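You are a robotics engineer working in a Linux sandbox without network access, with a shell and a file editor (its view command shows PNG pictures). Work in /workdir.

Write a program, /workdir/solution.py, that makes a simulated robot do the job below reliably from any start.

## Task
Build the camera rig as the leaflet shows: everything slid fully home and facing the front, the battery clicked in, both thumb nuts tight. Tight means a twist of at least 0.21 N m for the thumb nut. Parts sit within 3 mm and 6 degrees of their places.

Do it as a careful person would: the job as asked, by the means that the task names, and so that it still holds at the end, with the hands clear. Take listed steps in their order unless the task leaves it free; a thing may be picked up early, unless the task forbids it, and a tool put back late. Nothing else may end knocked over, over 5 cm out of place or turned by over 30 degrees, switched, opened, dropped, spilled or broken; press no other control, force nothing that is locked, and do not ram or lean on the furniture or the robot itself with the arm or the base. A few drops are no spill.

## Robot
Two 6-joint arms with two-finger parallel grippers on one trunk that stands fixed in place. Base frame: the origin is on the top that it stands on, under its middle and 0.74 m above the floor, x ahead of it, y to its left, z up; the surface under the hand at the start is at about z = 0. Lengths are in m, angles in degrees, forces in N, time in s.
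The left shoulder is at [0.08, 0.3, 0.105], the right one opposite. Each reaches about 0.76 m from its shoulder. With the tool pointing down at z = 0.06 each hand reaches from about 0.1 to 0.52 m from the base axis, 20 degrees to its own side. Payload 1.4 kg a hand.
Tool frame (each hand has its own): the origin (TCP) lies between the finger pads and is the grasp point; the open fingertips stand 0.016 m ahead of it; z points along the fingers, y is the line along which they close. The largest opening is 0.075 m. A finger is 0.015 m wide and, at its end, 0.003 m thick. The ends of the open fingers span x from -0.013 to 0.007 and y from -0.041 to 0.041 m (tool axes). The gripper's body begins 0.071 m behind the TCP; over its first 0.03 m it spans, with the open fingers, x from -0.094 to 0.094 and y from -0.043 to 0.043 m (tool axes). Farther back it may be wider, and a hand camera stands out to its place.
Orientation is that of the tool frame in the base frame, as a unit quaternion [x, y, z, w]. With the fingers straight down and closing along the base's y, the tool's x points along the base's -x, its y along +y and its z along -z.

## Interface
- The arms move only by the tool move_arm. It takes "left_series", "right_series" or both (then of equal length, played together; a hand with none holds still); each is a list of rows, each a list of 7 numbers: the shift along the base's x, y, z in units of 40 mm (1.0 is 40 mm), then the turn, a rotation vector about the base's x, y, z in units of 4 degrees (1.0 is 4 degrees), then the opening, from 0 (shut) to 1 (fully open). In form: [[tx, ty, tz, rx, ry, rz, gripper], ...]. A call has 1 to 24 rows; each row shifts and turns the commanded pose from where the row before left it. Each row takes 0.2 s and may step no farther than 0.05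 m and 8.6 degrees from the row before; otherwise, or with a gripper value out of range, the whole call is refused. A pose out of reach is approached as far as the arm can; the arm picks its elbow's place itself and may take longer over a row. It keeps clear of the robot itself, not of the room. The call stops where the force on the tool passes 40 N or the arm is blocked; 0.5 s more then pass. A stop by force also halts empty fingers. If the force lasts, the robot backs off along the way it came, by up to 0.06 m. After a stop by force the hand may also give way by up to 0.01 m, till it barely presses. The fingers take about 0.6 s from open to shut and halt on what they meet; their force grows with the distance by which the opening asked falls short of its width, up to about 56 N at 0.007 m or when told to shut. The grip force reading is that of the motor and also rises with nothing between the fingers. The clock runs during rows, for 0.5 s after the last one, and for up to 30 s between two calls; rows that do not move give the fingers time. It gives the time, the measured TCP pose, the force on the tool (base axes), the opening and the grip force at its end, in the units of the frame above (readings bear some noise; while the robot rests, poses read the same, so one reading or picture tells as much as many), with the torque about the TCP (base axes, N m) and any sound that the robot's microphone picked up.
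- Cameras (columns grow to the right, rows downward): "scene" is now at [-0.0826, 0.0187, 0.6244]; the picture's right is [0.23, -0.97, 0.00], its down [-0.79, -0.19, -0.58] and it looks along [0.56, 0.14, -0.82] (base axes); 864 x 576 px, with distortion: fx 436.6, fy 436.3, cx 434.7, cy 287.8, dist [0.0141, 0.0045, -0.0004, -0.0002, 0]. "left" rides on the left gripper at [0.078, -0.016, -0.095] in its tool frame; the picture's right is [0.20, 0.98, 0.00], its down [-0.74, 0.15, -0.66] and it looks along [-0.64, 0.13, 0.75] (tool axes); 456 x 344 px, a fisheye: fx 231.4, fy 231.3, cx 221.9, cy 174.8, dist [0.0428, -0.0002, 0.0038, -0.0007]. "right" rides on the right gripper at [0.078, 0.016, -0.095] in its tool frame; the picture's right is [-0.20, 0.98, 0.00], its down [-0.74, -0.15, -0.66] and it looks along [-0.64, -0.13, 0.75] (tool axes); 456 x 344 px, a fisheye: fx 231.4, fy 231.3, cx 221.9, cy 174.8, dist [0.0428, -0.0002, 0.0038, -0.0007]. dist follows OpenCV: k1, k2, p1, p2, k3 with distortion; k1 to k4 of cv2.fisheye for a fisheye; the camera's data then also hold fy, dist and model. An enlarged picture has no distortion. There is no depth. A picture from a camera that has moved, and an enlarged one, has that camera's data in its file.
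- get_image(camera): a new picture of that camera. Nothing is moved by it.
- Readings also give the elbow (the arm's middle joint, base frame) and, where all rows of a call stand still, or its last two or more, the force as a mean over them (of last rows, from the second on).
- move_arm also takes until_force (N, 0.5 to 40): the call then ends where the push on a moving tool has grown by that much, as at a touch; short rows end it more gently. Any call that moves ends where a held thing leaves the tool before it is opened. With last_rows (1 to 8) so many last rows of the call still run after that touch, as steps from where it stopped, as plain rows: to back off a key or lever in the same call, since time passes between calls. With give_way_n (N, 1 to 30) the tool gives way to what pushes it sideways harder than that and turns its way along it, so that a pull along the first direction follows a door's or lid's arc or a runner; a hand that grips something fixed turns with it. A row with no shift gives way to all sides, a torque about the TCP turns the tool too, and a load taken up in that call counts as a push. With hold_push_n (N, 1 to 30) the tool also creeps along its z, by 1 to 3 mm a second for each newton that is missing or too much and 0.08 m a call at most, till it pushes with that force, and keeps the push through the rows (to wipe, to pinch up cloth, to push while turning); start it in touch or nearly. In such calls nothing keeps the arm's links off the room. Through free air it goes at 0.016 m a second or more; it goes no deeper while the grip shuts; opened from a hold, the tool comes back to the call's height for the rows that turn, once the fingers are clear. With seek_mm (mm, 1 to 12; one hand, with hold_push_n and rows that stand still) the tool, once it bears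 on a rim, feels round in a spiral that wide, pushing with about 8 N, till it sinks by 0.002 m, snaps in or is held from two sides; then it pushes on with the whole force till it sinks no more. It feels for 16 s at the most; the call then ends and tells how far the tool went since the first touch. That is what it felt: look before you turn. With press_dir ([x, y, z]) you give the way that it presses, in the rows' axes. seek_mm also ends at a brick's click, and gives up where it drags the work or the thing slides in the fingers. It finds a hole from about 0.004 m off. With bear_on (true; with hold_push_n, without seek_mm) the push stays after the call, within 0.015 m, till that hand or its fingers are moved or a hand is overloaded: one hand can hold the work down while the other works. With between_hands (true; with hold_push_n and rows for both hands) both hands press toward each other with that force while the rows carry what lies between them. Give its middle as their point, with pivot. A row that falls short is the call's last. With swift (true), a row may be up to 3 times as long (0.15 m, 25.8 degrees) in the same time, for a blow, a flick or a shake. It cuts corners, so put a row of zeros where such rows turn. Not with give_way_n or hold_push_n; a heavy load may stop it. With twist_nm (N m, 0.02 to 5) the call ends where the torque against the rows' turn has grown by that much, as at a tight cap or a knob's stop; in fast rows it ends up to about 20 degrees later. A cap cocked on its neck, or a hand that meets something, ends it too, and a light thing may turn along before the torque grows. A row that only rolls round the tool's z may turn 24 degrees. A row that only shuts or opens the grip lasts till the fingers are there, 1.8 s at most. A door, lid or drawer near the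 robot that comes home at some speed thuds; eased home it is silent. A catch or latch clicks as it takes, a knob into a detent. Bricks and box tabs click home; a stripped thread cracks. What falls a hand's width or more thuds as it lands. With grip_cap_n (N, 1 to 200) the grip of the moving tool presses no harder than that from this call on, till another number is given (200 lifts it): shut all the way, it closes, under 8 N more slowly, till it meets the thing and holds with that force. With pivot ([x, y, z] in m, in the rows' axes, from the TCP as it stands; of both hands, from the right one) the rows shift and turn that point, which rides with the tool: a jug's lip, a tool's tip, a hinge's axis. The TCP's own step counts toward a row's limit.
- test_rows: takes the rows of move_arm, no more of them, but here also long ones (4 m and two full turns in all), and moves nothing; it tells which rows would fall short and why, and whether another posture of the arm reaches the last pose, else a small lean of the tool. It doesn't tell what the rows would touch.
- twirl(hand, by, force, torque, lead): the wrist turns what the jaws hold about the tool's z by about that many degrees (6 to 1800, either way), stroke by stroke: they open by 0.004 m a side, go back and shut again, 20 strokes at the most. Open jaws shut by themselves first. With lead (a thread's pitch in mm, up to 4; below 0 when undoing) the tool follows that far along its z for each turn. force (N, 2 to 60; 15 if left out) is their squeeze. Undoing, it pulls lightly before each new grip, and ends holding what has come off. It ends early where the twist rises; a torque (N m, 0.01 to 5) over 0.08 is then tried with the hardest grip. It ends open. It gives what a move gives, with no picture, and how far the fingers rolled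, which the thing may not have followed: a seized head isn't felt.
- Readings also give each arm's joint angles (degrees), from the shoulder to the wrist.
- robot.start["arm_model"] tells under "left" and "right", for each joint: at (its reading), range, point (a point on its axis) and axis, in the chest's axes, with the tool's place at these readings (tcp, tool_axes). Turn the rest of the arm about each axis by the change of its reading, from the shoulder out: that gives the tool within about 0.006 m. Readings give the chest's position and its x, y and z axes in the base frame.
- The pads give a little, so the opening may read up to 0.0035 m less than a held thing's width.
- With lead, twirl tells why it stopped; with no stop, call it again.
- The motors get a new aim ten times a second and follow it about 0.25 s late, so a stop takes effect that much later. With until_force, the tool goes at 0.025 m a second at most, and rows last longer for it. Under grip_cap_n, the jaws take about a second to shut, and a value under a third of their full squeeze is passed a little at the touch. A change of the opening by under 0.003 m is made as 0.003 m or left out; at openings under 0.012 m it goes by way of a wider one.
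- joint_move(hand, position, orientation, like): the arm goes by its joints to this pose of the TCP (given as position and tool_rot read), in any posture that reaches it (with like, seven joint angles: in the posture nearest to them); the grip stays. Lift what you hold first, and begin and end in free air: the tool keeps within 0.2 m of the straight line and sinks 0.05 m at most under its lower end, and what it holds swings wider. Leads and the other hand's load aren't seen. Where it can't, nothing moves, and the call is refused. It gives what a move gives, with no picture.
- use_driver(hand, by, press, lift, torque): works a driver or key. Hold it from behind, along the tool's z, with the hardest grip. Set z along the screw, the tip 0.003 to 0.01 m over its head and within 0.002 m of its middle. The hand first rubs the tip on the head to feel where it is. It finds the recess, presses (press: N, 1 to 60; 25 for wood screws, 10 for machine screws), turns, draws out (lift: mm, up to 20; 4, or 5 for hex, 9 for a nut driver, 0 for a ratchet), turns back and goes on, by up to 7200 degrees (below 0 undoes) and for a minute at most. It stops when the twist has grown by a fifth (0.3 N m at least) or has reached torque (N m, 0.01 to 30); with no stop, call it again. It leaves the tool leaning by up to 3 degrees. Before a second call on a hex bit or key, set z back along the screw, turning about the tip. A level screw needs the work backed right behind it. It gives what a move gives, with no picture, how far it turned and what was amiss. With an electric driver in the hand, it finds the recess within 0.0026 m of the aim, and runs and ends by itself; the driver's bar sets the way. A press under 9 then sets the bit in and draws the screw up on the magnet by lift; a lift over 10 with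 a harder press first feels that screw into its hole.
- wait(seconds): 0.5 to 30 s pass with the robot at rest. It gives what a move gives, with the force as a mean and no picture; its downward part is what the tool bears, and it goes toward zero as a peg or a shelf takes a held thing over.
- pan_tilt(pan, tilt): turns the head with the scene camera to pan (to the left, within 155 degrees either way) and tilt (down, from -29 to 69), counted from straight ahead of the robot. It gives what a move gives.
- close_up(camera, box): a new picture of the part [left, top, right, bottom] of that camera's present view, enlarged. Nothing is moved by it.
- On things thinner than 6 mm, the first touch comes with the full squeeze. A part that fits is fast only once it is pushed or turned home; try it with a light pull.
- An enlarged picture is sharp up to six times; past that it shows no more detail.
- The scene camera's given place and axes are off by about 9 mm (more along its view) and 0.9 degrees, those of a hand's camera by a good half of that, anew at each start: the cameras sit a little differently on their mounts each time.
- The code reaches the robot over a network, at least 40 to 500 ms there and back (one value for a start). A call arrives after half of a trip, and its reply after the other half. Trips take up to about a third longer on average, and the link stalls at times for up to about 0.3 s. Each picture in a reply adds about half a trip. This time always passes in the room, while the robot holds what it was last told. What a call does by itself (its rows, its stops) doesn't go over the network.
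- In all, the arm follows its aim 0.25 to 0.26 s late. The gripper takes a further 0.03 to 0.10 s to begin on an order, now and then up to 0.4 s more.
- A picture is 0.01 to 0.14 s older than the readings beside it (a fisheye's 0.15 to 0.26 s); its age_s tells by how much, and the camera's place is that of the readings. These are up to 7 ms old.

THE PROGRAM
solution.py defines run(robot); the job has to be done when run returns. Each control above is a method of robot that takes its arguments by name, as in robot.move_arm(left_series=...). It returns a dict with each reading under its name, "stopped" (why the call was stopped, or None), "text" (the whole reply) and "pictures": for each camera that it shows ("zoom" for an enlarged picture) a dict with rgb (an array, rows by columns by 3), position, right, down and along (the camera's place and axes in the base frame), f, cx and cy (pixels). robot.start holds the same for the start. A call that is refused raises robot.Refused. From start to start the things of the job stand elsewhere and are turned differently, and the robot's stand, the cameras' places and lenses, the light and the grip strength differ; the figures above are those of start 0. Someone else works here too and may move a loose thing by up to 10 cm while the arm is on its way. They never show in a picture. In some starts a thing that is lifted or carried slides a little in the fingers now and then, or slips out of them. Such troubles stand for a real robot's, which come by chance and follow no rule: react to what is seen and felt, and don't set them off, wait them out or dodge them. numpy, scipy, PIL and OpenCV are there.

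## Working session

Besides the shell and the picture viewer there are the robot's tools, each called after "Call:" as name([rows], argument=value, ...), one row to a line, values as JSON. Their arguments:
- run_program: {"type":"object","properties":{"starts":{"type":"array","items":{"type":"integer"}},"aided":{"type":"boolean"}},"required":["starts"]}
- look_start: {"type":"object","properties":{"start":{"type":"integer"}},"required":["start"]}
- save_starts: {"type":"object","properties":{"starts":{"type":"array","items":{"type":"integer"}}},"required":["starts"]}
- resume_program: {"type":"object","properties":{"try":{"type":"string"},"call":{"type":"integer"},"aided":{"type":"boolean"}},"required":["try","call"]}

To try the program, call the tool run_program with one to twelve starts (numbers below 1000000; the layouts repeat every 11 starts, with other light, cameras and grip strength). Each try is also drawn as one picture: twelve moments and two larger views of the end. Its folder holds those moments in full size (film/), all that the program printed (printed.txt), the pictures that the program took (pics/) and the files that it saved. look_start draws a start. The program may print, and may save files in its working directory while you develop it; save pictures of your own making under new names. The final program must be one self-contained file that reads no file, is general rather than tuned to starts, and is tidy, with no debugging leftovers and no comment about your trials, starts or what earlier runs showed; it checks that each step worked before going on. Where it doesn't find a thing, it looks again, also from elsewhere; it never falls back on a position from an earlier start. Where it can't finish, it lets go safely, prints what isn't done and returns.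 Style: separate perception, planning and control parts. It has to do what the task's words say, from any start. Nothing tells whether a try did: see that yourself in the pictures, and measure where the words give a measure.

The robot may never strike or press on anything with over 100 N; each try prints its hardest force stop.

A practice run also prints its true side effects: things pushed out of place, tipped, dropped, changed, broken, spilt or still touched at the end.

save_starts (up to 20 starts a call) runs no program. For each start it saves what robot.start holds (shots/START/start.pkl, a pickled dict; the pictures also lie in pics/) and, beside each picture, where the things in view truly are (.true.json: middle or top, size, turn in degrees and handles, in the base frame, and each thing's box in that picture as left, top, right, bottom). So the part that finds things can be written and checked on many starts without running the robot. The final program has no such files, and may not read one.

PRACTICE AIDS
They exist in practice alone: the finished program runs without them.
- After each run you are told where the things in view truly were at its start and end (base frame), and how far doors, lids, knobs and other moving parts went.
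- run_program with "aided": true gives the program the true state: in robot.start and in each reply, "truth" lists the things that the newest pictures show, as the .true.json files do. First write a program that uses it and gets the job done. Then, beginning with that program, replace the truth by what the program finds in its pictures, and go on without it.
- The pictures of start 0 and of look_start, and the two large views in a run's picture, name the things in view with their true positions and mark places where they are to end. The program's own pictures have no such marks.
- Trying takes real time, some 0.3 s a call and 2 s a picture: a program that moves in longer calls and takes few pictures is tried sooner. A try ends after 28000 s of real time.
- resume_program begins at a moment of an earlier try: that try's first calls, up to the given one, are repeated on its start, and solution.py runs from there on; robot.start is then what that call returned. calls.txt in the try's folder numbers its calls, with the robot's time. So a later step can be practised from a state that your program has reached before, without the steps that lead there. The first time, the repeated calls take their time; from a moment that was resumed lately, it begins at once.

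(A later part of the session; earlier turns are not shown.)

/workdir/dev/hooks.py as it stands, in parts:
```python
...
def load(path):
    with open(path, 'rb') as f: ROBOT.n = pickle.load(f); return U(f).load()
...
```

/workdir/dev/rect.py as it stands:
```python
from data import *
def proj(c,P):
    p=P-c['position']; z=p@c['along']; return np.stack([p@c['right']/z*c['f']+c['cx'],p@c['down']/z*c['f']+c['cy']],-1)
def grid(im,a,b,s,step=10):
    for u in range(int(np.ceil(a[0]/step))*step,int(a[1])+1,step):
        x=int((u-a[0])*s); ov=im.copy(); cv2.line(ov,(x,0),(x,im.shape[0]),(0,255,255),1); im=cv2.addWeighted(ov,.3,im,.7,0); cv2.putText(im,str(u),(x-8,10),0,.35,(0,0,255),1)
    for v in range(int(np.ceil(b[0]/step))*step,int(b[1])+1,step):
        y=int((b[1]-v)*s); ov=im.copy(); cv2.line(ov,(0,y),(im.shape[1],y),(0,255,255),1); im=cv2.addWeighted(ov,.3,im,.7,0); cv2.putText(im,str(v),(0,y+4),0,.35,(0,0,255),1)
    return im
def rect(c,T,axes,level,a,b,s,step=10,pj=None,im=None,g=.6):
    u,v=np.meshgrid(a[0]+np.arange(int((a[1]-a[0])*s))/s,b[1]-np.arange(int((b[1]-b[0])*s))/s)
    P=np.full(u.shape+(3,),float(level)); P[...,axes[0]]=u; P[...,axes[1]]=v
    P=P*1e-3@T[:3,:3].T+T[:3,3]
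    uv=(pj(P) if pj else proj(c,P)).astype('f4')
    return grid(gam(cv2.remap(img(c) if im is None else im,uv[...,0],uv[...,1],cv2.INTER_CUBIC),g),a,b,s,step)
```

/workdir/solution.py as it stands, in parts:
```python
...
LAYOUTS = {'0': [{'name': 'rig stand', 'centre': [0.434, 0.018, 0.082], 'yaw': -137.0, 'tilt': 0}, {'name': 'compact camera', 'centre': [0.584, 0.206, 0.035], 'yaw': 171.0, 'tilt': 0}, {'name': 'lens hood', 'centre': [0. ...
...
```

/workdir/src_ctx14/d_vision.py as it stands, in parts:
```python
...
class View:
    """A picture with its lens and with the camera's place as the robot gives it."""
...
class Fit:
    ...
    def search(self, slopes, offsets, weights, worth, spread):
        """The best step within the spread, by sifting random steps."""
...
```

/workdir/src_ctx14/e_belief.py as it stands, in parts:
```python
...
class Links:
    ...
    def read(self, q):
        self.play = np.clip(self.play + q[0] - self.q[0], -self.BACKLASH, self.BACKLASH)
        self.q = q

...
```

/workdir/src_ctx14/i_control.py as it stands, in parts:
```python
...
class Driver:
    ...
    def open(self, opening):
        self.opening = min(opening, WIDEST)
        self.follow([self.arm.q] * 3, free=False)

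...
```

View /workdir/out/a.png

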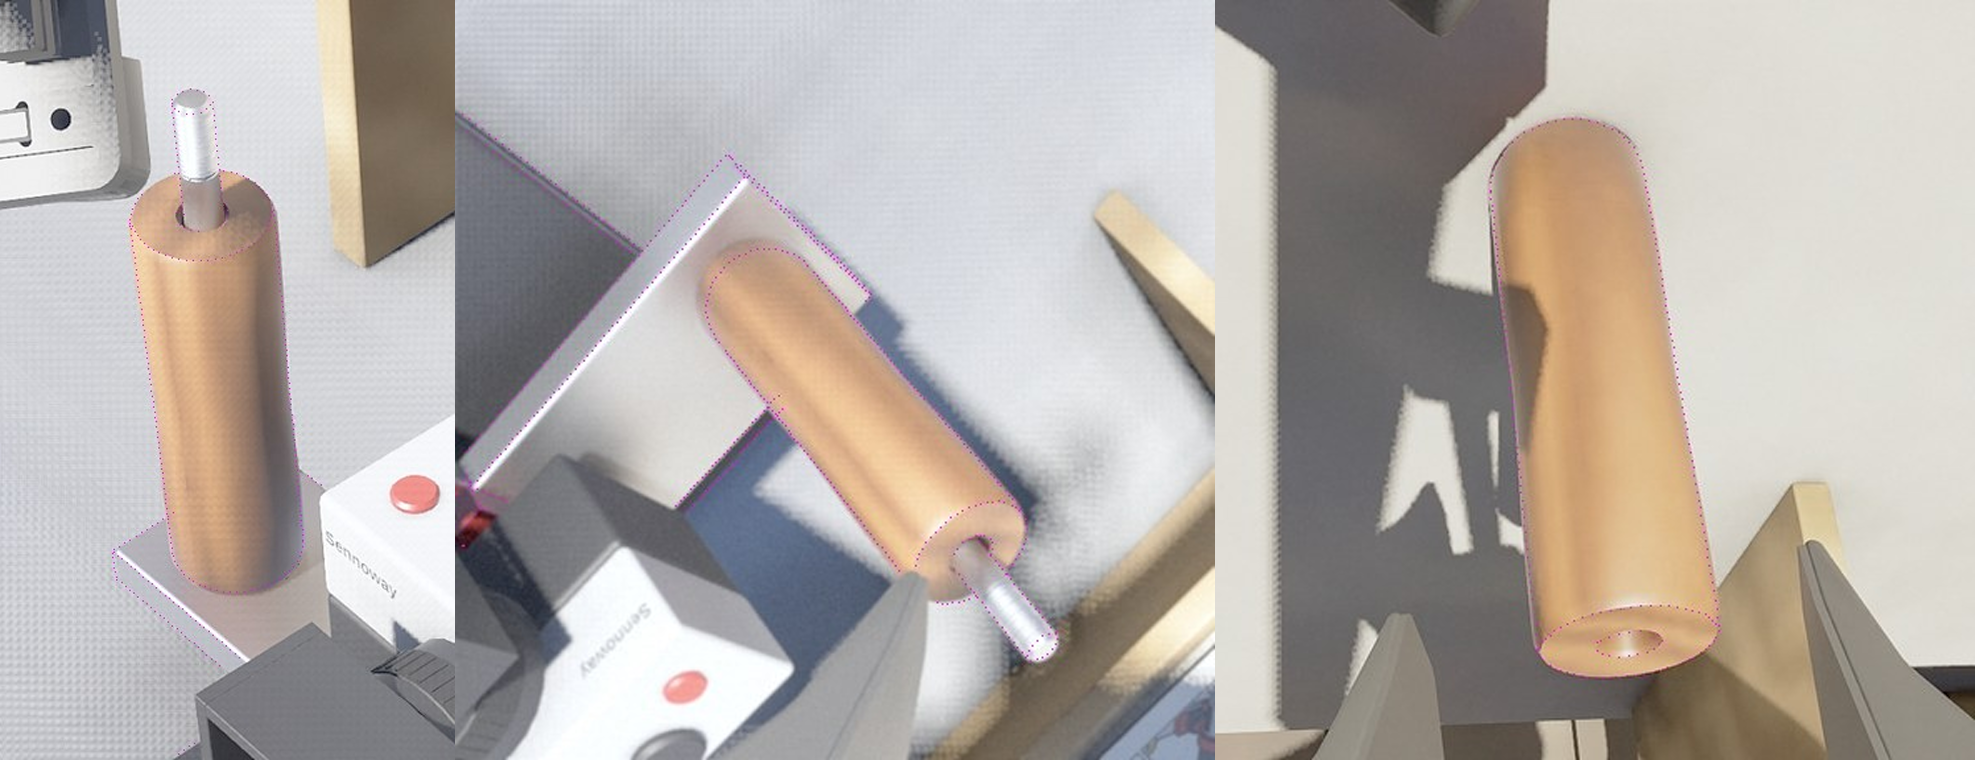

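```bash
cd /workdir && cat src/d_vision.py; sed -n '/^class Ball/,$p' src/b_solids.py
```

```text
# =====================================================================================
# Perception: fitting models to the edges in pictures
# =====================================================================================

class View:
    """A picture with its lens and with the camera's place as the robot gives it."""

    def __init__(self, picture, camera):
        self.camera, self.rgb = camera, np.asarray(picture["rgb"])
        axes = np.array([picture["right"], picture["down"], picture["along"]], float).T
        self.given = pose(picture["position"], Rotation.from_matrix(axes).as_matrix())
        self.f = float(picture["f"])
        self.scale = np.array([self.f, picture.get("fy", self.f)], float)
        self.centre = np.array([picture["cx"], picture["cy"]], float)
        self.lens, self.dist = picture.get("model"), picture.get("dist")
        self.size = np.array(self.rgb.shape[1::-1])
        self._levels = []

    def project(self, points):
        """Pixels of points given in the camera's own axes."""
        z = points[..., 2:]
        if self.lens == "fisheye":
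            radius = np.linalg.norm(points[..., :2], axis=-1, keepdims=True) + 1e-12
            angle = np.minimum(np.arctan2(radius, z), 1.5)
            flat = points[..., :2] / radius * angle * np.polyval([*self.dist[::-1], 1], angle ** 2)
        else:
            flat = points[..., :2] / np.maximum(z, 1e-3)
            if self.lens is not None:
                k1, k2, p1, p2, k3 = self.dist
                square = (flat ** 2).sum(-1, keepdims=True)
                skew = 2 * flat * (flat @ [p2, p1])[..., None] + square * [p2, p1]
                flat = flat * np.polyval([k3, k2, k1, 1], square) + skew
        return flat * self.scale + self.centre

    def shows(self, pixels, border=2.0):
        inside = ((pixels > border) & (pixels < self.size - 1 - border)).all(-1)
        if self.lens == "fisheye":
            inside &= np.linalg.norm(pixels - self.centre, axis=-1) < 1.08 * self.f - border
        return inside

    def level(self, n):
        """The picture's log colours, halved n times."""
        if not self._levels:
            self._levels.append(np.log(cv2.GaussianBlur(self.rgb.astype(np.float32), (0, 0), 0.7) + DARK_FLOOR))
        while len(self._levels) <= n:
            self._levels.append(cv2.pyrDown(self._levels[-1]))
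        return self._levels[n]

    def sample(self, pixels, n=0):
        """Log colours at pixels (..., 2) of the full picture."""
        at = (pixels / 2 ** n).astype(np.float32).reshape(len(pixels), -1, 2)
        found = cv2.remap(self.level(n), at, None, cv2.INTER_LINEAR, borderMode=cv2.BORDER_REPLICATE)
        return found.reshape(pixels.shape[:-1] + (3,))


DARK_FLOOR = 12.0


def trace(models, poses, eye, rays):
    """What rays from an eye hit first: distances, normals, log colours and the models' numbers."""
    t = np.where(rays[:, 2] < -1e-3, -(eye[2] + 0.3 * MM) / np.minimum(rays[:, 2], -1e-3), np.inf)
    normals, which = np.tile(Z, (len(rays), 1)), np.full(len(rays), -1)
    colours = np.where(t[:, None] < 1.2, np.array(TABLE_COLOUR, float), np.nan)
    for i, (model, T) in enumerate(zip(models, poses)):
        back = np.linalg.inv(T)
        ways = rays @ back[:3, :3].T
        stretch = np.linalg.norm(ways, axis=1)
        hit, normal, solid = model.cast(apply(back, eye), ways / stretch[:, None])
        first = hit / stretch < t
        t[first], which[first] = hit[first] / stretch[first], i
        normals[first], colours[first] = unit(normal[first] @ back[:3, :3]), model.colours[solid[first]]
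    return t, normals, np.log(colours + DARK_FLOOR), which


def unhidden(screens, eye, points):
    """Whether nothing of some placed models stands between an eye and points."""
    return trace(*zip(*screens), eye, unit(points - eye))[0] > np.linalg.norm(points - eye, axis=1) - 2 * MM


class Edges:
    """The edge points of some models that one view should show."""

    def __init__(self, view, camera, models, poses, wanted, spacing, limit=260):
        eye, to_camera = camera[:3, 3], inv(camera)
        found = [(np.zeros((0, 3)),) * 3 + (np.zeros(0, int), np.zeros(0))]
        for i in wanted:
            T = poses[i]
            sharp, points, tangents = models[i].outline(apply(np.linalg.inv(T), eye))
            sharp, points, tangents = apply(T, sharp), apply(T, points), tangents @ T[:3, :3].T
            local = apply(to_camera, points)
            pixels = view.project(local)
            length = np.linalg.norm(view.project(local + Model.STEP * tangents @ camera[:3, :3]) - pixels, axis=1)
            length *= view.shows(pixels, 4) & (local[:, 2] > 0.02)
            gap = max(spacing, length.sum() / (2 * limit))
            keep = np.flatnonzero(np.diff(np.floor(np.cumsum(np.minimum(length / gap, 1))), prepend=0) > 0)
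            found.append((sharp[keep], points[keep], tangents[keep], np.full(len(keep), i),
                          Model.STEP * np.maximum(1, gap / length[keep])))
        sharp, points, tangents, body, span = [np.concatenate(column) for column in zip(*found)]
        distance = np.linalg.norm(sharp - eye, axis=1)
        rays = unit(sharp - eye)
        across = unit(np.cross(rays, tangents))
        offset = across * (0.25 * MM / distance[:, None])
        t, normals, colours, which = [a.reshape((2, len(rays)) + a.shape[1:]) for a in
                                      trace(models, poses, eye, unit(np.vstack([rays + offset, rays - offset])))]
        slack = 0.5 * MM + 0.6 * MM / np.maximum(np.abs((normals * rays).sum(-1)), 0.06)
        step = colours[0] - colours[1]
        bend = (normals[0] * normals[1]).sum(1) < 0.9
        jump = np.minimum(t.max(0), 9) - np.minimum(t.min(0), 9) > 2 * MM + slack.max(0)
        paint = np.nan_to_num(np.abs(step).max(1), nan=1) > 0.2
        keep = ((t > distance - slack).all(0) & ((which == body) & (t < distance + slack)).any(0)
                & (bend | jump | paint))
        self.view, self.points, self.body, self.span = view, points[keep], body[keep], span[keep]
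        self.step, self.distance, across = np.nan_to_num(step[keep]), distance[keep], across[keep]
        self.plain = (~paint & ~bend)[keep]
        local = apply(to_camera, self.points)
        self.pixels = view.project(local)
        slopes = np.stack([view.project(local + 1e-5 * axis) - self.pixels for axis in camera[:3, :3]], 2) / 1e-5
        along = unit((slopes @ tangents[keep, :, None])[..., 0])
        self.normals = along[:, ::-1] * [1, -1]
        self.normals *= np.sign((self.normals * (slopes @ across[..., None])[..., 0]).sum(1))[:, None]
        self.gradient = (self.normals[:, None] @ slopes)[:, 0]

    def peaks(self, level, reach, count=5):
        """The picture's edges across each point: their offsets in pixels and how well they suit it (0 to 1)."""
        size = 2 ** level
        offsets = np.arange(-reach - 2, reach + 3) * size
        along = self.normals[:, ::-1] * [1, -1]
        pixels = (self.pixels[:, None, None] + offsets[:, None, None] * self.normals[:, None, None]
                  + (np.arange(-2, 3) * 1.3 * size)[:, None] * along[:, None, None])
        colours = self.view.sample(pixels, level)
        slope = colours[:, 2:] - colours[:, :-2]
        mean = slope.mean(2)
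        light = mean.mean(2)
        expected_light = self.step.mean(1, keepdims=True)
        expected_hue = self.step - expected_light
        wrong_way = (np.abs(expected_light) > 0.7) & (light * expected_light < 0)
        grey = np.abs(light) * np.where(wrong_way, 0.15, 1.0)
        hue = np.maximum(((mean - light[..., None]) * unit(expected_hue)[:, None]).sum(2), 0)
        coloured = np.linalg.norm(expected_hue, axis=1, keepdims=True) > 0.3
        strength = np.where(coloured, 0.8 * hue + 0.03 * grey, grey)
        skew = np.abs((colours[:, 1:-1, 3:] - colours[:, 1:-1, :2]).mean((2, 3))) * 0.5
        before, here, after = strength[:, :-2], strength[:, 1:-1], strength[:, 2:]
        weight = here ** 2 / (here ** 2 + 0.03 ** 2 + (1.5 * skew[:, 1:-1]) ** 2)
        weight *= 0.6 + 0.4 * here / (here + 0.15)
        weight *= (here > before) & (here >= after) & self.view.shows(pixels[:, 2:-2, 2], size)
        between = np.clip(0.5 * (before - after) / np.minimum(before - 2 * here + after, -1e-9), -0.5, 0.5)
        best = np.argsort(-weight, axis=1)[:, :count]
        return (np.take_along_axis(offsets[2:-2] + between * size, best, 1),
                np.take_along_axis(weight, best, 1))


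class Fit:
    """Finds the unknowns that make models lie on the edges of pictures.

    place(x) gives the cameras' poses and the bodies' poses; x has a normal prior.
    Only the wanted bodies are fitted, the others just hide them.
    """

    def __init__(self, views, models, wanted, place, covariance, start=None):
        self.views, self.models, self.wanted, self.place = views, models, list(wanted), place
        self.prior = np.linalg.inv(covariance)
        self.x = np.zeros(len(covariance)) if start is None else np.array(start, float)
        self.covariance = covariance
        self.random = np.random.default_rng(0)
        self.support, self.length, self.score = {}, {}, 0.0

    def motions(self):
        """Poses of cameras and bodies, and their twists per unknown."""
        cameras, poses = self.place(self.x)
        frames = np.array([*cameras, *poses])
        twists = np.zeros((len(frames), 6, len(self.x)))
        back = np.linalg.inv(frames)
        for k in range(len(self.x)):
            moved = self.place(self.x + 1e-6 * np.eye(len(self.x))[k])
            change = (np.array([*moved[0], *moved[1]]) - frames) @ back / 1e-6
            twists[:, :, k] = change[:, [0, 1, 2, 2, 0, 1], [3, 3, 3, 1, 2, 0]]
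        return cameras, poses, twists[:len(cameras)], twists[len(cameras):]

    def measure(self, spread, spacing):
        """Edge candidates for all model points, searched as far as the covariance `spread` lets them stray."""
        cameras, poses, camera_twists, body_twists = self.motions()
        rows = []
        for view, camera, camera_twist in zip(self.views, cameras, camera_twists):
            edges = Edges(view, camera, self.models, poses, self.wanted, spacing)
            if not len(edges.points):
                continue
            lever = np.hstack([edges.gradient, np.cross(edges.points, edges.gradient)])
            slopes = (lever[:, None] @ (body_twists[edges.body] - camera_twist))[:, 0]
            stray = 2.5 * np.percentile(np.sqrt(((slopes @ spread) * slopes).sum(1)), 85) + 3
            level = int(np.clip(np.ceil(np.log2(stray / 22)), 0, 3))
            offsets, weights = edges.peaks(level, int(min(stray / 2 ** level, 30)) + 1, 6)
            per_metre = np.linalg.norm(edges.gradient, axis=1)
            noise = np.hypot(0.8 * 2 ** level, 0.25 * MM * per_metre)
            worth = np.minimum(edges.span / (6 * MM), 1) * np.where(edges.plain, 0.4, 1.0)
            rows.append((slopes / noise[:, None], offsets / noise[:, None], weights, worth, edges.body, edges.span))
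        return [np.concatenate(column) for column in zip(*rows)] if rows else None

    def search(self, slopes, offsets, weights, worth, spread):
        """The best step within the spread, by sifting random steps."""
        pick = self.random.permutation(len(slopes))[:350]
        share = worth[pick] * worth.sum() / worth[pick].sum()
        slopes, half = slopes[pick].astype(np.float32), 80
        grid = np.arange(-half, half + 1) / 2
        row = (np.arange(len(pick)) * len(grid) + half)[None]
        root = np.linalg.cholesky(spread + 1e-14 * np.eye(len(spread)))
        steps = self.random.normal(size=(2500, len(spread))) @ root.T * 1.1
        for width, stride in ((2.2, 0.45), (1.8, 0.3), (1.5, 0.2), (1.3, 0.12), (1.1, 0.07), (1.0, 0.04)):
            table = (weights[pick, :, None] * np.exp(-0.5 * ((grid - offsets[pick, :, None]) / width) ** 2)).max(1)
            table = (np.log(0.25 + table) * share[:, None]).astype(np.float32).ravel()
            index = np.clip(np.rint(2 * steps.astype(np.float32) @ slopes.T), -half, half).astype(np.int32)
            total = self.x + steps
            value = table[index + row].sum(1) - 0.5 * ((total @ self.prior) * total).sum(1)
            best = steps[np.argsort(-value)[:40]]
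            fresh = self.random.normal(size=(800, len(spread))) @ root.T * stride * self.random.uniform(0.2, 1, (800, 1))
            mates = best[self.random.integers(0, 40, (2, 800))]
            fresh += (mates[0] - mates[1]) * self.random.uniform(0, 0.8, (800, 1))
            steps = np.vstack([best, np.tile(best, (20, 1)) + fresh])
        return best[0]

    def settle(self, step, slopes, offsets, weights, worth, body, span):
        for width in (2.0, 1.6, 1.3, 1.1, 1.0, 1.0, 1.0):
            near = weights * np.exp(-0.5 * ((offsets - (slopes @ step)[:, None]) / width) ** 2)
            trust = near / (near.sum(1, keepdims=True) + 0.25) * worth[:, None]
            information = slopes.T @ (slopes * trust.sum(1)[:, None]) + self.prior
            step = np.linalg.solve(information, slopes.T @ (trust * offsets).sum(1) - self.prior @ self.x)
        self.x, self.covariance = self.x + step, np.linalg.inv(information)
        match = near.max(1)
        for i in self.wanted:
            mine = body == i
            self.length[i] = span[mine].sum()
            self.support[i] = (match * worth)[mine].sum() / (worth[mine].sum() + 1e-9)
        self.score = (np.log(0.25 + match) * worth).sum() / worth.sum() - math.log(0.25)

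    def run(self, spread=None, searches=2, spacing=5.0):
        spread = self.covariance if spread is None else spread
        for round_ in range(searches + 2):
            found = self.measure(spread, spacing)
            if found is None:
                self.support, self.length = {i: 0.0 for i in self.wanted}, {i: 0.0 for i in self.wanted}
                break
            step = self.search(*found[:4], spread) if round_ < searches else np.zeros(len(self.x))
            self.settle(step, *found)
            narrowed = spread / 9 + self.covariance
            spread = narrowed if round_ + 1 < searches else 2 * self.covariance
        return self
class Ball(Drum):
    """The ellipsoid that fills a drum."""

    def __init__(self, start, end, radius, colour):
        super().__init__(start, end, radius, colour)
        self.middle = (self.start + self.end) / 2
        self.shape = np.array([self.radius * self.u, self.radius * self.v, self.length / 2 * self.axis])
        self.to_sphere = np.linalg.inv(self.shape)

    def edges(self, step):
        return ()

    def flanks(self, eye, step):
        eye = (eye - self.middle) @ self.to_sphere
        normals, tangents = Drum(0 * eye, eye, 1, None).ring(int(2 * math.pi * self.radius / step))
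        points = eye / (eye @ eye) + math.sqrt(max(0.0, 1 - 1 / (eye @ eye))) * normals
        return self.middle + points @ self.shape, unit(tangents @ self.shape)

    def cast(self, eye, rays):
        eye, rays = (eye - self.middle) @ self.to_sphere, rays @ self.to_sphere
        a, b = (rays * rays).sum(1), rays @ eye
        square = b * b - a * (eye @ eye - 1)
        t = (-b - np.sqrt(np.maximum(square, 0))) / a
        return np.where((square > 0) & (t > 0), t, np.inf), unit((eye + t[:, None] * rays) @ self.to_sphere.T)


def box(x, y, z, colour, bevel=0.4, drawn=True):
    """A block from its spans in mm; a single number stands for plus and minus that much."""
    spans = [(-s, s) if np.isscalar(s) else s for s in (x, y, z)]
    return Block(list(itertools.product(*spans)), colour, bevel, drawn)


def slab(outline, z, colour, bevel=0.4, drawn=True):
    """An upright prism on a convex outline."""
    return Block([(x, y, h) for x, y in outline for h in z], colour, bevel, drawn)


class Model:
    """A rigid thing made of solids."""

    STEP = 1.5 * MM

    def __init__(self, solids):
        self.blocks = [s for s in solids if isinstance(s, Block)]
        self.drums = [s for s in solids if isinstance(s, Drum)]
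        self.solids = self.blocks + self.drums
        self.colours = np.array([s.colour for s in self.solids], float)
        self.corners = np.vstack([s.corners for s in self.solids])
        self.low, self.high = self.corners.min(0), self.corners.max(0)
        self.centre = (self.low + self.high) / 2
        self.radius = np.linalg.norm(self.corners - self.centre, axis=1).max()
        self.planes = np.zeros((max([len(b.planes) for b in self.blocks] + [1]), len(self.blocks), 4), np.float32)
        for i, block in enumerate(self.blocks):
            self.planes[:, i] = np.resize(block.planes, (len(self.planes), 4))
        self._creases, self._skins = None, {}

    def distance(self, points):
        """A lower bound of the distance of points from the model; negative inside."""
        found = [drum.distance(points) for drum in self.drums]
        if self.blocks:
            heights = self.planes[..., :3] @ points.T.astype(np.float32) + self.planes[..., 3:]
            found.append(heights.max(0).min(0))
        return np.maximum(np.min(found, axis=0), self.box_distance(points))

    def box_distance(self, points):
        outside = np.abs(points - self.centre) - (self.high - self.low) / 2
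        return np.linalg.norm(np.maximum(outside, 0), axis=-1) + np.minimum(outside.max(-1), 0)

    def skin(self, step):
        """Points all over the surface, about a step apart, in compact groups of 16."""
        if step not in self._skins:
            points = np.vstack([block.corners for block in self.blocks]
                               + [edge[0] for solid in self.solids for edge in solid.edges(step)]
                               + [face for solid in self.solids for face in solid.faces(step)])
            points = points[self.distance(points) > -0.1 * MM]
            todo, groups = [points[np.unique(np.floor(points / (0.8 * step)), axis=0, return_index=True)[1]]], []
            while todo:
                group = todo.pop()
                if len(group) <= 16:
                    groups.append(np.resize(group, (16, 3)))
                else:
                    order = np.argsort(group[:, np.ptp(group, axis=0).argmax()])
                    todo += np.split(group[order], [16 * ((len(group) + 15) // 32)])
            self._skins[step] = np.array(groups)
        return self._skins[step]

    def creases(self):
        if self._creases is None:
            rows = [np.zeros((0, 13))]
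            for solid in self.solids:
                for points, *vectors in solid.edges(self.STEP) if solid.drawn else ():
                    rows.append(np.hstack([points] + [np.broadcast_to(v, points.shape) for v in vectors]
                                          + [np.full((len(points), 1), solid.bevel)]))
            self._creases = np.vstack(rows)
        return self._creases

    def outline(self, eye):
        """Points where an eye may see an edge: on the sharp shape, on the rounded one, and their tangents."""
        rows = self.creases()
        points, tangents, one, two, bevel = rows[:, :3], rows[:, 3:6], rows[:, 6:9], rows[:, 9:12], rows[:, 12:]
        sight = eye - points
        sees_one, sees_two = (sight * one).sum(1) > 0, (sight * two).sum(1) > 0
        middle = unit(one + two)
        grazing = unit(np.cross(tangents, sight))
        grazing *= np.sign((grazing * middle).sum(1))[:, None]
        core = points - bevel * middle / np.maximum((middle * one).sum(1), 0.5)[:, None]
        rounded = core + bevel * np.where((sees_one & sees_two)[:, None], middle, grazing)
        keep = sees_one | sees_two
        found = [(points[keep], rounded[keep], tangents[keep])]
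        for drum in self.drums:
            if drum.drawn:
                flank, along = drum.flanks(eye, self.STEP)
                found.append((flank, flank, along))
        return [np.vstack(column) for column in zip(*found)]

    def cast(self, eye, rays):
        """First hits of rays from one eye: distances, normals and the solids' numbers."""
        t, normals, which = np.full(len(rays), np.inf), np.zeros((len(rays), 3)), np.zeros(len(rays), int)
        toward = self.centre - eye
        near = np.flatnonzero(toward @ toward - np.maximum(rays @ toward, 0) ** 2 < self.radius ** 2)
        if not len(near):
            return t, normals, which
        rays, every = rays[near], np.arange(len(near))
        if self.blocks:
            slope = self.planes[..., :3] @ rays.T.astype(np.float32)
            slope[np.abs(slope) < 1e-9] = 1e-9
            cross = -(self.planes[..., :3] @ eye + self.planes[..., 3]).astype(np.float32)[..., None] / slope
            entering = np.where(slope < 0, cross, -np.inf)
            enter, leave = entering.max(0), np.where(slope > 0, cross, np.inf).min(0)
            enter[(enter >= leave) | (enter <= 0)] = np.inf
            block = enter.argmin(0)
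            t[near], which[near] = enter[block, every], block
            normals[near] = self.planes[entering[:, block, every].argmax(0), block, :3]
        for i, drum in enumerate(self.drums):
            toward = (drum.start + drum.end) / 2 - eye
            close = toward @ toward - (rays @ toward) ** 2 < drum.radius ** 2 + drum.length ** 2 / 4
            if close.any():
                hit, normal = drum.cast(eye, rays[close])
                first = hit < t[near[close]] + 1e-5
                index = near[close][first & np.isfinite(hit)]
                first &= np.isfinite(hit)
                t[index], normals[index], which[index] = hit[first], normal[first], len(self.blocks) + i
        return t, normals, which
```

```bash
cd /workdir && cat dev/c1.py | head -30; grep -c -E "get_image|close_up" runs/084_start152/calls.txt; ls runs/084_start152/pics | sed -n '7,20p' | tr '\n' ' '; ls runs/084_start152/pics | tail -3; head -12 runs/084_start152/calls.txt; cat runs/084_start152/pics/276_zoom.json
```

```text
import sys; sys.path.insert(0,'/workdir/dev')
exec(open('dev/env.py').read())
import pickle, json
CFG={}; LAYOUTS=json.load(open('dev/layouts.json'))
os.chdir('/tmp'); exec(open('/workdir/dev/hooks.py').read()); os.chdir('/workdir')
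class Dummy: start=None; Refused=Exception
ROBOT=Counted(Dummy())
CFG['draw']=0
def pic_of(d): return dict(d['pic'],rgb=cv2.imdecode(d['pic']['jpg'],1))
def offline(run):
    S,D=pickle.load(open(f'runs/{run}/data.pkl','rb')); r=Dummy(); r.start=S; return Counted(r),D
def set_arms(w,d):
    for a,q,p in zip(w.arms,d['q'],d['play']):
        a.tool.fade(stride(a.q,q)); a.links.read(q); a.links.play=p; a.q=q
RUNS=[f'033_start{n}' for n in [110,*range(100,110),9]]
375
001_zoom.json 001_zoom.png 002_zoom.json 002_zoom.png 003_zoom.json 003_zoom.png 004_zoom.json 004_zoom.png 006_scene.json 006_scene.png 008_scene.json 008_scene.png 010_scene.json 010_scene.png 972_zoom.png
988_zoom.json
988_zoom.png
1 0.1 s close_up
2 0.2 s close_up
3 0.5 s close_up
4 0.6 s close_up
5 2.4 s pan_tilt
6 2.4 s get_image
7 4.6 s pan_tilt
8 4.6 s get_image
9 6.2 s pan_tilt
10 6.3 s get_image
11 9.6 s close_up
12 9.9 s close_up
{"position": [0.372, 0.2422, 0.2507], "right": [0.5617, 0.8218, -0.0956], "down": [0.2059, -0.027, 0.9782], "along": [0.8013, -0.5691, -0.1844], "f": 694.2, "cx": 178.9, "cy": 555.0, "age_s": 0.162}
```

```bash
cd /workdir && cat > dev/g1.py <<'E'
exec(open('dev/c1.py').read())
import glob,re
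def pics(run):
    calls=[int(l.split()[0]) for l in open(f'runs/{run}/calls.txt') if re.search('get_image|close_up',l)]
    fs=sorted(glob.glob(f'runs/{run}/pics/*.png'),key=lambda f:int(os.path.basename(f).split('_')[0]))[3:]
    assert len(calls)==len(fs),(len(calls),len(fs))
    return dict(zip(calls,fs))
def view_of(f):
    d=json.load(open(f[:-3]+'json')); d['rgb']=cv2.imread(f)[:,:,::-1].copy(); return View(d,'x')
if __name__=='__main__':
  out=[]
  for run in sorted(os.path.basename(r) for r in glob.glob('runs/084_start*')):
    P=pics(run); lay=LAYOUTS[str(int(run[-3:])%11)]
    grips=[np.array(t['centre']) for t in lay if 'grip' in t['name']]
    for l in open(f'runs/{run}/log.txt'):
        m=re.match(r'(\d+) +see (\w) grip ([\d.]+) (\d+)mm',l)
        if not m or int(m[4])<300 or float(m[3])<0.9: continue
        f=P.get(int(m[1]))
        if not f or 'zoom' not in f: continue
        v=view_of(f); out.append((run,int(m[1]),m[2],f,float(m[3]),int(m[4])))
  print(len(out)); pickle.dump(out,open('out/grip_pics.pkl','wb'))
E
python3 dev/g1.py; cat dev/env.py; python3 -c "
import json;L=json.load(open('/workdir/dev/layouts.json'));print(L.keys())"
```

```text
88
import os,glob
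os.environ['OPENBLAS_NUM_THREADS']='1'
for f in sorted(glob.glob('src/*.py')): exec(compile(open(f).read(),f,'exec'))
from rect import *
import time,sys
np.set_printoptions(precision=2,suppress=True,linewidth=170)
def mkview(p,cam):
    return View(dict(p,rgb=cv2.imdecode(p['jpg'],1)),cam)
def overlay(view,cam,models,poses,wanted,crop=True,size=380,g=.6):
    im=gam(view.rgb[:,:,::-1],g).copy(); e=Edges(view,cam,models,poses,wanted,3,2000)
    if not len(e.pixels): return np.zeros((size,size,3),'u1')
    lo,hi=e.pixels.min(0),e.pixels.max(0); c=(lo+hi)/2; w=(hi-lo).max()*1.15+10
    if not crop: c=view.size/2; w=view.size.max()
    s=size/w; M=np.array([[s,0,size/2-c[0]*s],[0,s,size/2-c[1]*s]])
    if s<.8: im=cv2.GaussianBlur(im,(0,0),.4/s)
    im=cv2.warpAffine(im,M,(size,size),flags=cv2.INTER_CUBIC)
    for p in e.pixels*s+M[:,2]:
        x,y=int(round(p[0])),int(round(p[1]))
        if 0<=x<size and 0<=y<size: im[y,x]=(255,0,255)
    return im
def kind(n): return {'leaflet':'easel'}.get(n.split()[-1],n.split()[-1])
def truepose(t):
    n=kind(t['name']); T=flat_pose(*t['centre'][:2],t['yaw']*DEG,.005 if n=='filter' else 0)
    return n,T
def toolof(r,h): return pose(r[h+'_position'],Rotation.from_quat(r[h+'_tool_rot']).as_matrix())
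dict_keys(['0', '1', '2', '3', '4', '5', '6', '7', '8', '9', '10'])
```

```bash
cd /workdir; wc -l src/*.py; cat src/f_xfinder.py
```

```text
   214 src/a_geometry.py
   259 src/b_solids.py
   118 src/c_models.py
   247 src/d_vision.py
   142 src/d_wsearch.py
   227 src/e_belief.py
   316 src/f_world.py
   256 src/f_xfinder.py
   146 src/g_paths.py
   607 src/h_grasps.py
    54 src/h_looks.py
   275 src/i_control.py
   137 src/i_scout.py
   660 src/j_skills.py
   114 src/k_job.py
  3772 total


# =====================================================================================
# Perception: finding the things that are astray
# =====================================================================================

IN_HOLDER = shift(z=5 * MM)


def resting_turns(kind):
    """The turns in which a thing can come to rest on the table, but for those that look the same."""
    model, symmetries = MODELS[kind], symmetries_of(kind)[:, :3, :3]
    middle, planes = model.skin(7 * MM).mean((0, 1)), ConvexHull(model.corners).equations
    heights = -(planes[:, :3] @ middle + planes[:, 3])
    turns = []
    for i in np.argsort(heights):
        R = Rotation.align_vectors([-Z], [planes[i, :3]])[0].as_matrix()
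        footprint = middle + heights[i] * (0.12 * np.array([X, Y, -X, -Y]) - Z) @ R
        stable = (footprint @ planes[:, :3].T + planes[:, 3]).max() < 0.5 * MM and not (kind == "grip" and R[2, 2] < -0.5)
        if stable and all((symmetries @ other[2] @ R[2]).max() < math.cos(20 * DEG) for other in turns):
            turns.append(R)
    return turns


def symmetries_of(kind):
    if kind in HANDLINGS:
        return HANDLINGS[kind].symmetries
    return spins(Z, (0, 0, 0), 2 if kind.endswith("holder") else 1)


def alike(kind, A, B, angle):
    """Whether two poses show a thing in about the same place and way."""
    model = MODELS[kind]
    cosine = (np.trace(A[:3, :3].T @ B[:3, :3] @ symmetries_of(kind)[:, :3, :3], axis1=1, axis2=2).max() - 1) / 2
    return cosine > math.cos(angle) and np.linalg.norm(apply(A, model.centre) - apply(B, model.centre)) < angle * model.radius


def suppose(frame, model, parent, local, shift_mm, yaw_deg, firm):
    """Puts a frame at a pose that is doubtful along the table; a firm one is sure in its height and tilt."""
    tilt = 0.1 if firm else 3.0
    frame.place(parent, local, np.zeros(6))
    frame.loosen(spread_of([shift_mm, shift_mm, 0.15 if firm else 1.5], [tilt, tilt, yaw_deg]),
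                 pose(model.centre, frame.pose()[:3, :3].T))


class Trial(NamedTuple):
    """A guess that has been fitted to a picture."""
    body: Body
    guess: Guess
    sighting: Sighting
    evidence: float


class Finder:
    """Guesses from full pictures where things are, and tries the guesses on enlarged ones."""

    PROMISING, CONVINCING, FITTING, SURE = 0.2, 0.2, 0.75, 8.0
    FIELD = np.array([(x, y, 0.02) for x in np.arange(-0.04, 0.85, 0.04) for y in np.arange(-0.84, 0.85, 0.04)])

    def __init__(self, world):
        self.world, self.patterns = world, {}
        self.probe = Frame(world.belief, None, np.eye(4), np.zeros(6))
        self.unseen = np.ones(len(self.FIELD))

    def within_reach(self, points, slack):
        bases = np.array([arm.kinematics.base for arm in self.world.arms])
        away = np.linalg.norm((points[:, None] - bases)[..., :2], axis=2).min(1)
        return (away < 0.8 + slack) & (away > 0.11 - slack) & (points[:, 0] > -0.1)

    def shape_of(self, body):
        """The name of the model by which a thing is searched."""
        filter_ = self.world.the("filter")
        return "filled_holder" if body.kind == "holder" and filter_.astray and not filter_.tumbled else body.kind

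    def patterns_of(self, body):
        shape = self.shape_of(body)
        if (shape, body.tumbled) not in self.patterns:
            if shape not in HANDLINGS:
                poses = [np.eye(4)]
            else:
                poses = [rest(shape, R) for R in (resting_turns(shape) if body.tumbled else HANDLINGS[shape].rests)]
            repeats = [np.isclose(symmetries_of(shape)[:, :3, :3] @ T[2, :3] @ T[2, :3], 1, atol=0.01).sum() for T in poses]
            self.patterns[shape, body.tumbled] = [Pattern(MODELS[shape], T, 360 // count if count < 3 else 1)
                                                  for T, count in zip(poses, repeats)]
        return self.patterns[shape, body.tumbled]

    def guesses(self, body, view, camera_pose, allowed):
        found = [guess for pattern in self.patterns_of(body) for guess in pattern.search(view, camera_pose, allowed)]
        return sorted(found, key=lambda guess: -guess.score)

    def plausible(self, body, T, camera, eye):
        """Whether a thing could stand at a pose, and would show from an eye."""
        world, model = self.world, MODELS[self.shape_of(body)]
        points = apply(T, model.skin(14 * MM)[:, ::2].reshape(-1, 3))
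        if body.kind == "easel":
            stand = apply(inv(T), world.the("stand").centre())
            return T[:3, 1] @ T[:3, 3] > 0 and -0.5 < stand[1] < -0.12 and abs(stand[0]) < 0.3
        centre = apply(T, model.centre)
        if any(kind == body.kind and np.linalg.norm(place - centre) < 0.02 for kind, place in world.mistakes):
            return False
        if not self.within_reach(centre[None], 0.01)[0]:
            return False
        for other in world.known():
            if (other.model.distance(apply(inv(other.pose()), points)) < 0).mean() > 0.12:
                return False
        return T[:, 3] @ world.wall > 0.07 and unhidden(world.screens(camera), eye, points).mean() > 0.5

    def try_pose(self, view, camera, model, parent, T, firm):
        suppose(self.probe, model, parent, T, 2.5, 6 if parent is None else 2, firm)
        return Sighting(self.world, view, camera, self.probe, [(model, np.eye(4))])

    def trials(self, body, view, camera, centre):
        """The fits of the likeliest poses of a thing round a point, and of the best one turned about."""
        shape = self.shape_of(body)
        model, chosen = MODELS[shape], []

        def near(points, slack):
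            return np.linalg.norm((points - centre)[:, :2], axis=1) < 0.02 + 0.2 * model.radius + slack

        def add(guess):
            if not any(alike(shape, guess.pose, other.pose, 25 * DEG) for other in chosen):
                chosen.append(guess)

        guesses = self.guesses(body, view, camera.pose(), near)
        for guess in guesses[:200]:
            if guess.score > 0.6 * guesses[0].score and len(chosen) < 3 + 4 * body.tumbled:
                add(guess)
        if chosen:
            middle = pose(apply(chosen[0].pose, model.centre))
            add(chosen[0]._replace(pose=middle @ turn(Z, math.pi) @ inv(middle) @ chosen[0].pose))
        chosen = [guess for guess in chosen if self.plausible(body, guess.pose, camera, camera.pose()[:3, 3])]
        sightings = [self.try_pose(view, camera, model, None, guess.pose, not body.tumbled) for guess in chosen]
        return [Trial(body, guess, sighting, sighting.evidence) for guess, sighting in zip(chosen, sightings) if sighting.shown]

    def accept(self, trial, rivals):
        world, body = self.world, trial.body
        filled = self.shape_of(body) != body.kind
        suppose(body, body.model, None, trial.guess.pose, 40, 20, not body.tumbled)
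        trial.sighting.believe(body)
        body.astray, body.joint = False, None
        body.certainty = min([trial.evidence - rival.evidence for rival in rivals] + [2 * self.SURE])
        body.found_from = None if body.kind in ("stand", "easel") else trial.sighting.camera.pose()[:3, 3]
        if filled:
            filter_ = world.the("filter")
            filter_.place(body, IN_HOLDER, spread_of([0.7, 0.4, 0.4], [0.7, 0.3, 0.5]))
            filter_.attach(None)
            filter_.astray, filter_.certainty = False, body.certainty

    def examine(self, camera, bodies, centre, bias=None):
        """Decides by an enlarged picture which of some things stands at a point, and how.

        A bias is a pose and the evidence that there is for it already.
        """
        view = self.world.picture(camera, centre, max(body.model.radius for body in bodies) + 0.025)
        trials = [trial for body in bodies for trial in self.trials(body, view, camera, centre)]
        if bias is not None:
            trials = [trial._replace(evidence=trial.evidence + bias[1] * alike(trial.body.kind, trial.guess.pose, bias[0], 45 * DEG))
                      for trial in trials]
        best = max(trials, key=lambda trial: trial.evidence, default=None)
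        if best is None or best.guess.score < self.CONVINCING or best.sighting.score < self.FITTING:
            return False
        self.accept(best, [trial for trial in trials if trial.body is not best.body
                           or not alike(best.body.kind, trial.guess.pose, best.guess.pose, 45 * DEG)])
        return True

    def reconsider(self, camera, body):
        """Weighs once more which way a thing faces."""
        body.astray, found_from = True, body.found_from
        self.examine(camera, [body], body.centre(), (body.pose(), body.certainty))
        body.astray, body.found_from = False, found_from

    def recall(self, camera, body):
        """Looks for a missed thing where it was, farther home on its host, and for the filter in its holder."""
        places = [(body.parent, body.local)]
        if body.joint is not None:
            places += [(body.parent, body.joint.at(short * MM)) for short in {0, body.joint.last_stretch}]
        if body.kind == "filter" and not self.world.the("holder").astray:
            places.append((self.world.the("holder"), IN_HOLDER))
        best = None
        for parent, local in places:
            centre = apply(local if parent is None else parent.pose() @ local, body.model.centre)
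            if camera is self.world.scene or camera.sees(centre, 30):
                view = self.world.picture(camera, centre, body.model.radius + 0.025)
                sighting = self.try_pose(view, camera, body.model, parent, local, not body.tumbled)
                if sighting.shown and sighting.score > 0.85 and (best is None or sighting.evidence > best[0].evidence):
                    best = sighting, parent, local
        if best is not None:
            suppose(body, body.model, *best[1:], 5, 5, not body.tumbled)
            best[0].believe(body)
            body.attach(None if body.joint is None else body.parent)
            body.astray = False

    def search(self, camera, shots, bodies):
        """Searches full pictures, each given with its camera's pose, for some missed things."""
        for body in bodies:
            if body.was_seen():
                self.recall(camera, body)
        leads = [(guess, body.kind, T[:3, 3]) for body in {body.kind: body for body in bodies if body.astray}.values()
                 for view, T in shots for guess in self.guesses(body, view, T, self.within_reach)[:100]
                 if guess.score > self.PROMISING]
        leads.sort(key=lambda lead: (lead[1] != "stand", lead[1] != "easel", -lead[0].score))
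        centres = np.array([apply(guess.pose, MODELS[kind].centre) for guess, kind, _ in leads]).reshape(-1, 3)
        open_, failures = np.ones(len(leads), bool), dict.fromkeys(INVENTORY, 0)
        for i, (guess, kind, eye) in enumerate(leads):
            wanted = {body.kind: body for body in bodies if body.astray}
            if not (open_[i] and kind in wanted and failures[kind] < 5):
                continue
            close = np.linalg.norm((centres - centres[i])[:, :2], axis=1) < 0.015 + 0.2 * MODELS[kind].radius
            kinds = {leads[j][1] for j in np.flatnonzero(close & open_) if leads[j][0].score > 0.6 * guess.score}
            open_ &= ~(close & np.array([lead[1] == kind and np.array_equal(lead[2], eye) for lead in leads]))
            if self.plausible(wanted[kind], guess.pose, camera, eye):
                open_ &= ~(close & np.array([lead[1] in kinds for lead in leads]))
                failures[kind] += not self.examine(camera, [wanted[other] for other in sorted(kinds & set(wanted))], centres[i])
        for view, T in shots:
            local = apply(inv(T), self.FIELD)
            shown = view.shows(view.project(local), 15) & (local[:, 2] > 0.05)
            shown &= np.linalg.norm(local, axis=1) < 2.3 * T[2, 3]
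            self.unseen[shown & unhidden(self.world.screens(camera), T[:3, 3], self.FIELD)] *= 0.15

    def check(self, view, camera, bodies):
        """Refines things by a full picture; those that neither it nor an enlarged one shows in their places are missed."""
        world = self.world
        for body in bodies:
            if camera.sees(body.centre(), 20) and not body.astray:
                if body.found_from is not None:
                    self.bear_out(camera, body)
                    continue
                sighting = world.observe(view, camera, body)
                if sighting.shown and not sighting.good and sighting.length > 3 * body.model.radius:
                    sighting = world.look_at(camera, body)
                    if sighting.shown and not sighting.good:
                        world.lose(body)

    def bear_out(self, camera, body):
        """Tries whether a thing that was found from one side shows from another, too."""
        world, centre = self.world, body.centre()
        if unit(camera.pose()[:3, 3] - centre) @ unit(body.found_from - centre) < math.cos(20 * DEG):
            view = world.picture(camera, centre, body.model.radius + 0.025)
            sighting = world.best_sighting(view, camera, body)
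            if sighting.shown and sighting.length > 3 * body.model.radius:
                if sighting.score > 0.72:
                    sighting.believe(body)
                    body.found_from = None
                    world.on_table.append(centre[:2])
                elif sighting.score < 0.6:
                    world.lose(body)

    def prospects(self):
        """How likely each point of the field is to show something that is missed."""
        world, likely = self.world, np.zeros(len(self.FIELD))
        for body in world.missing():
            middle, width = (body.centre(), 0.1) if body.was_seen() else (world.the("stand").centre(), 0.45)
            likely += 1 / (1 + (np.linalg.norm((self.FIELD - middle)[:, :2], axis=1) / width) ** 8)
        for body in world.known():
            likely *= body.model.box_distance(apply(inv(body.pose()), self.FIELD * [1, 1, 0])) > 0.01
        return likely * self.unseen * self.within_reach(self.FIELD, 0) * (self.FIELD @ world.wall[:3] + world.wall[3] > 0.15)
```

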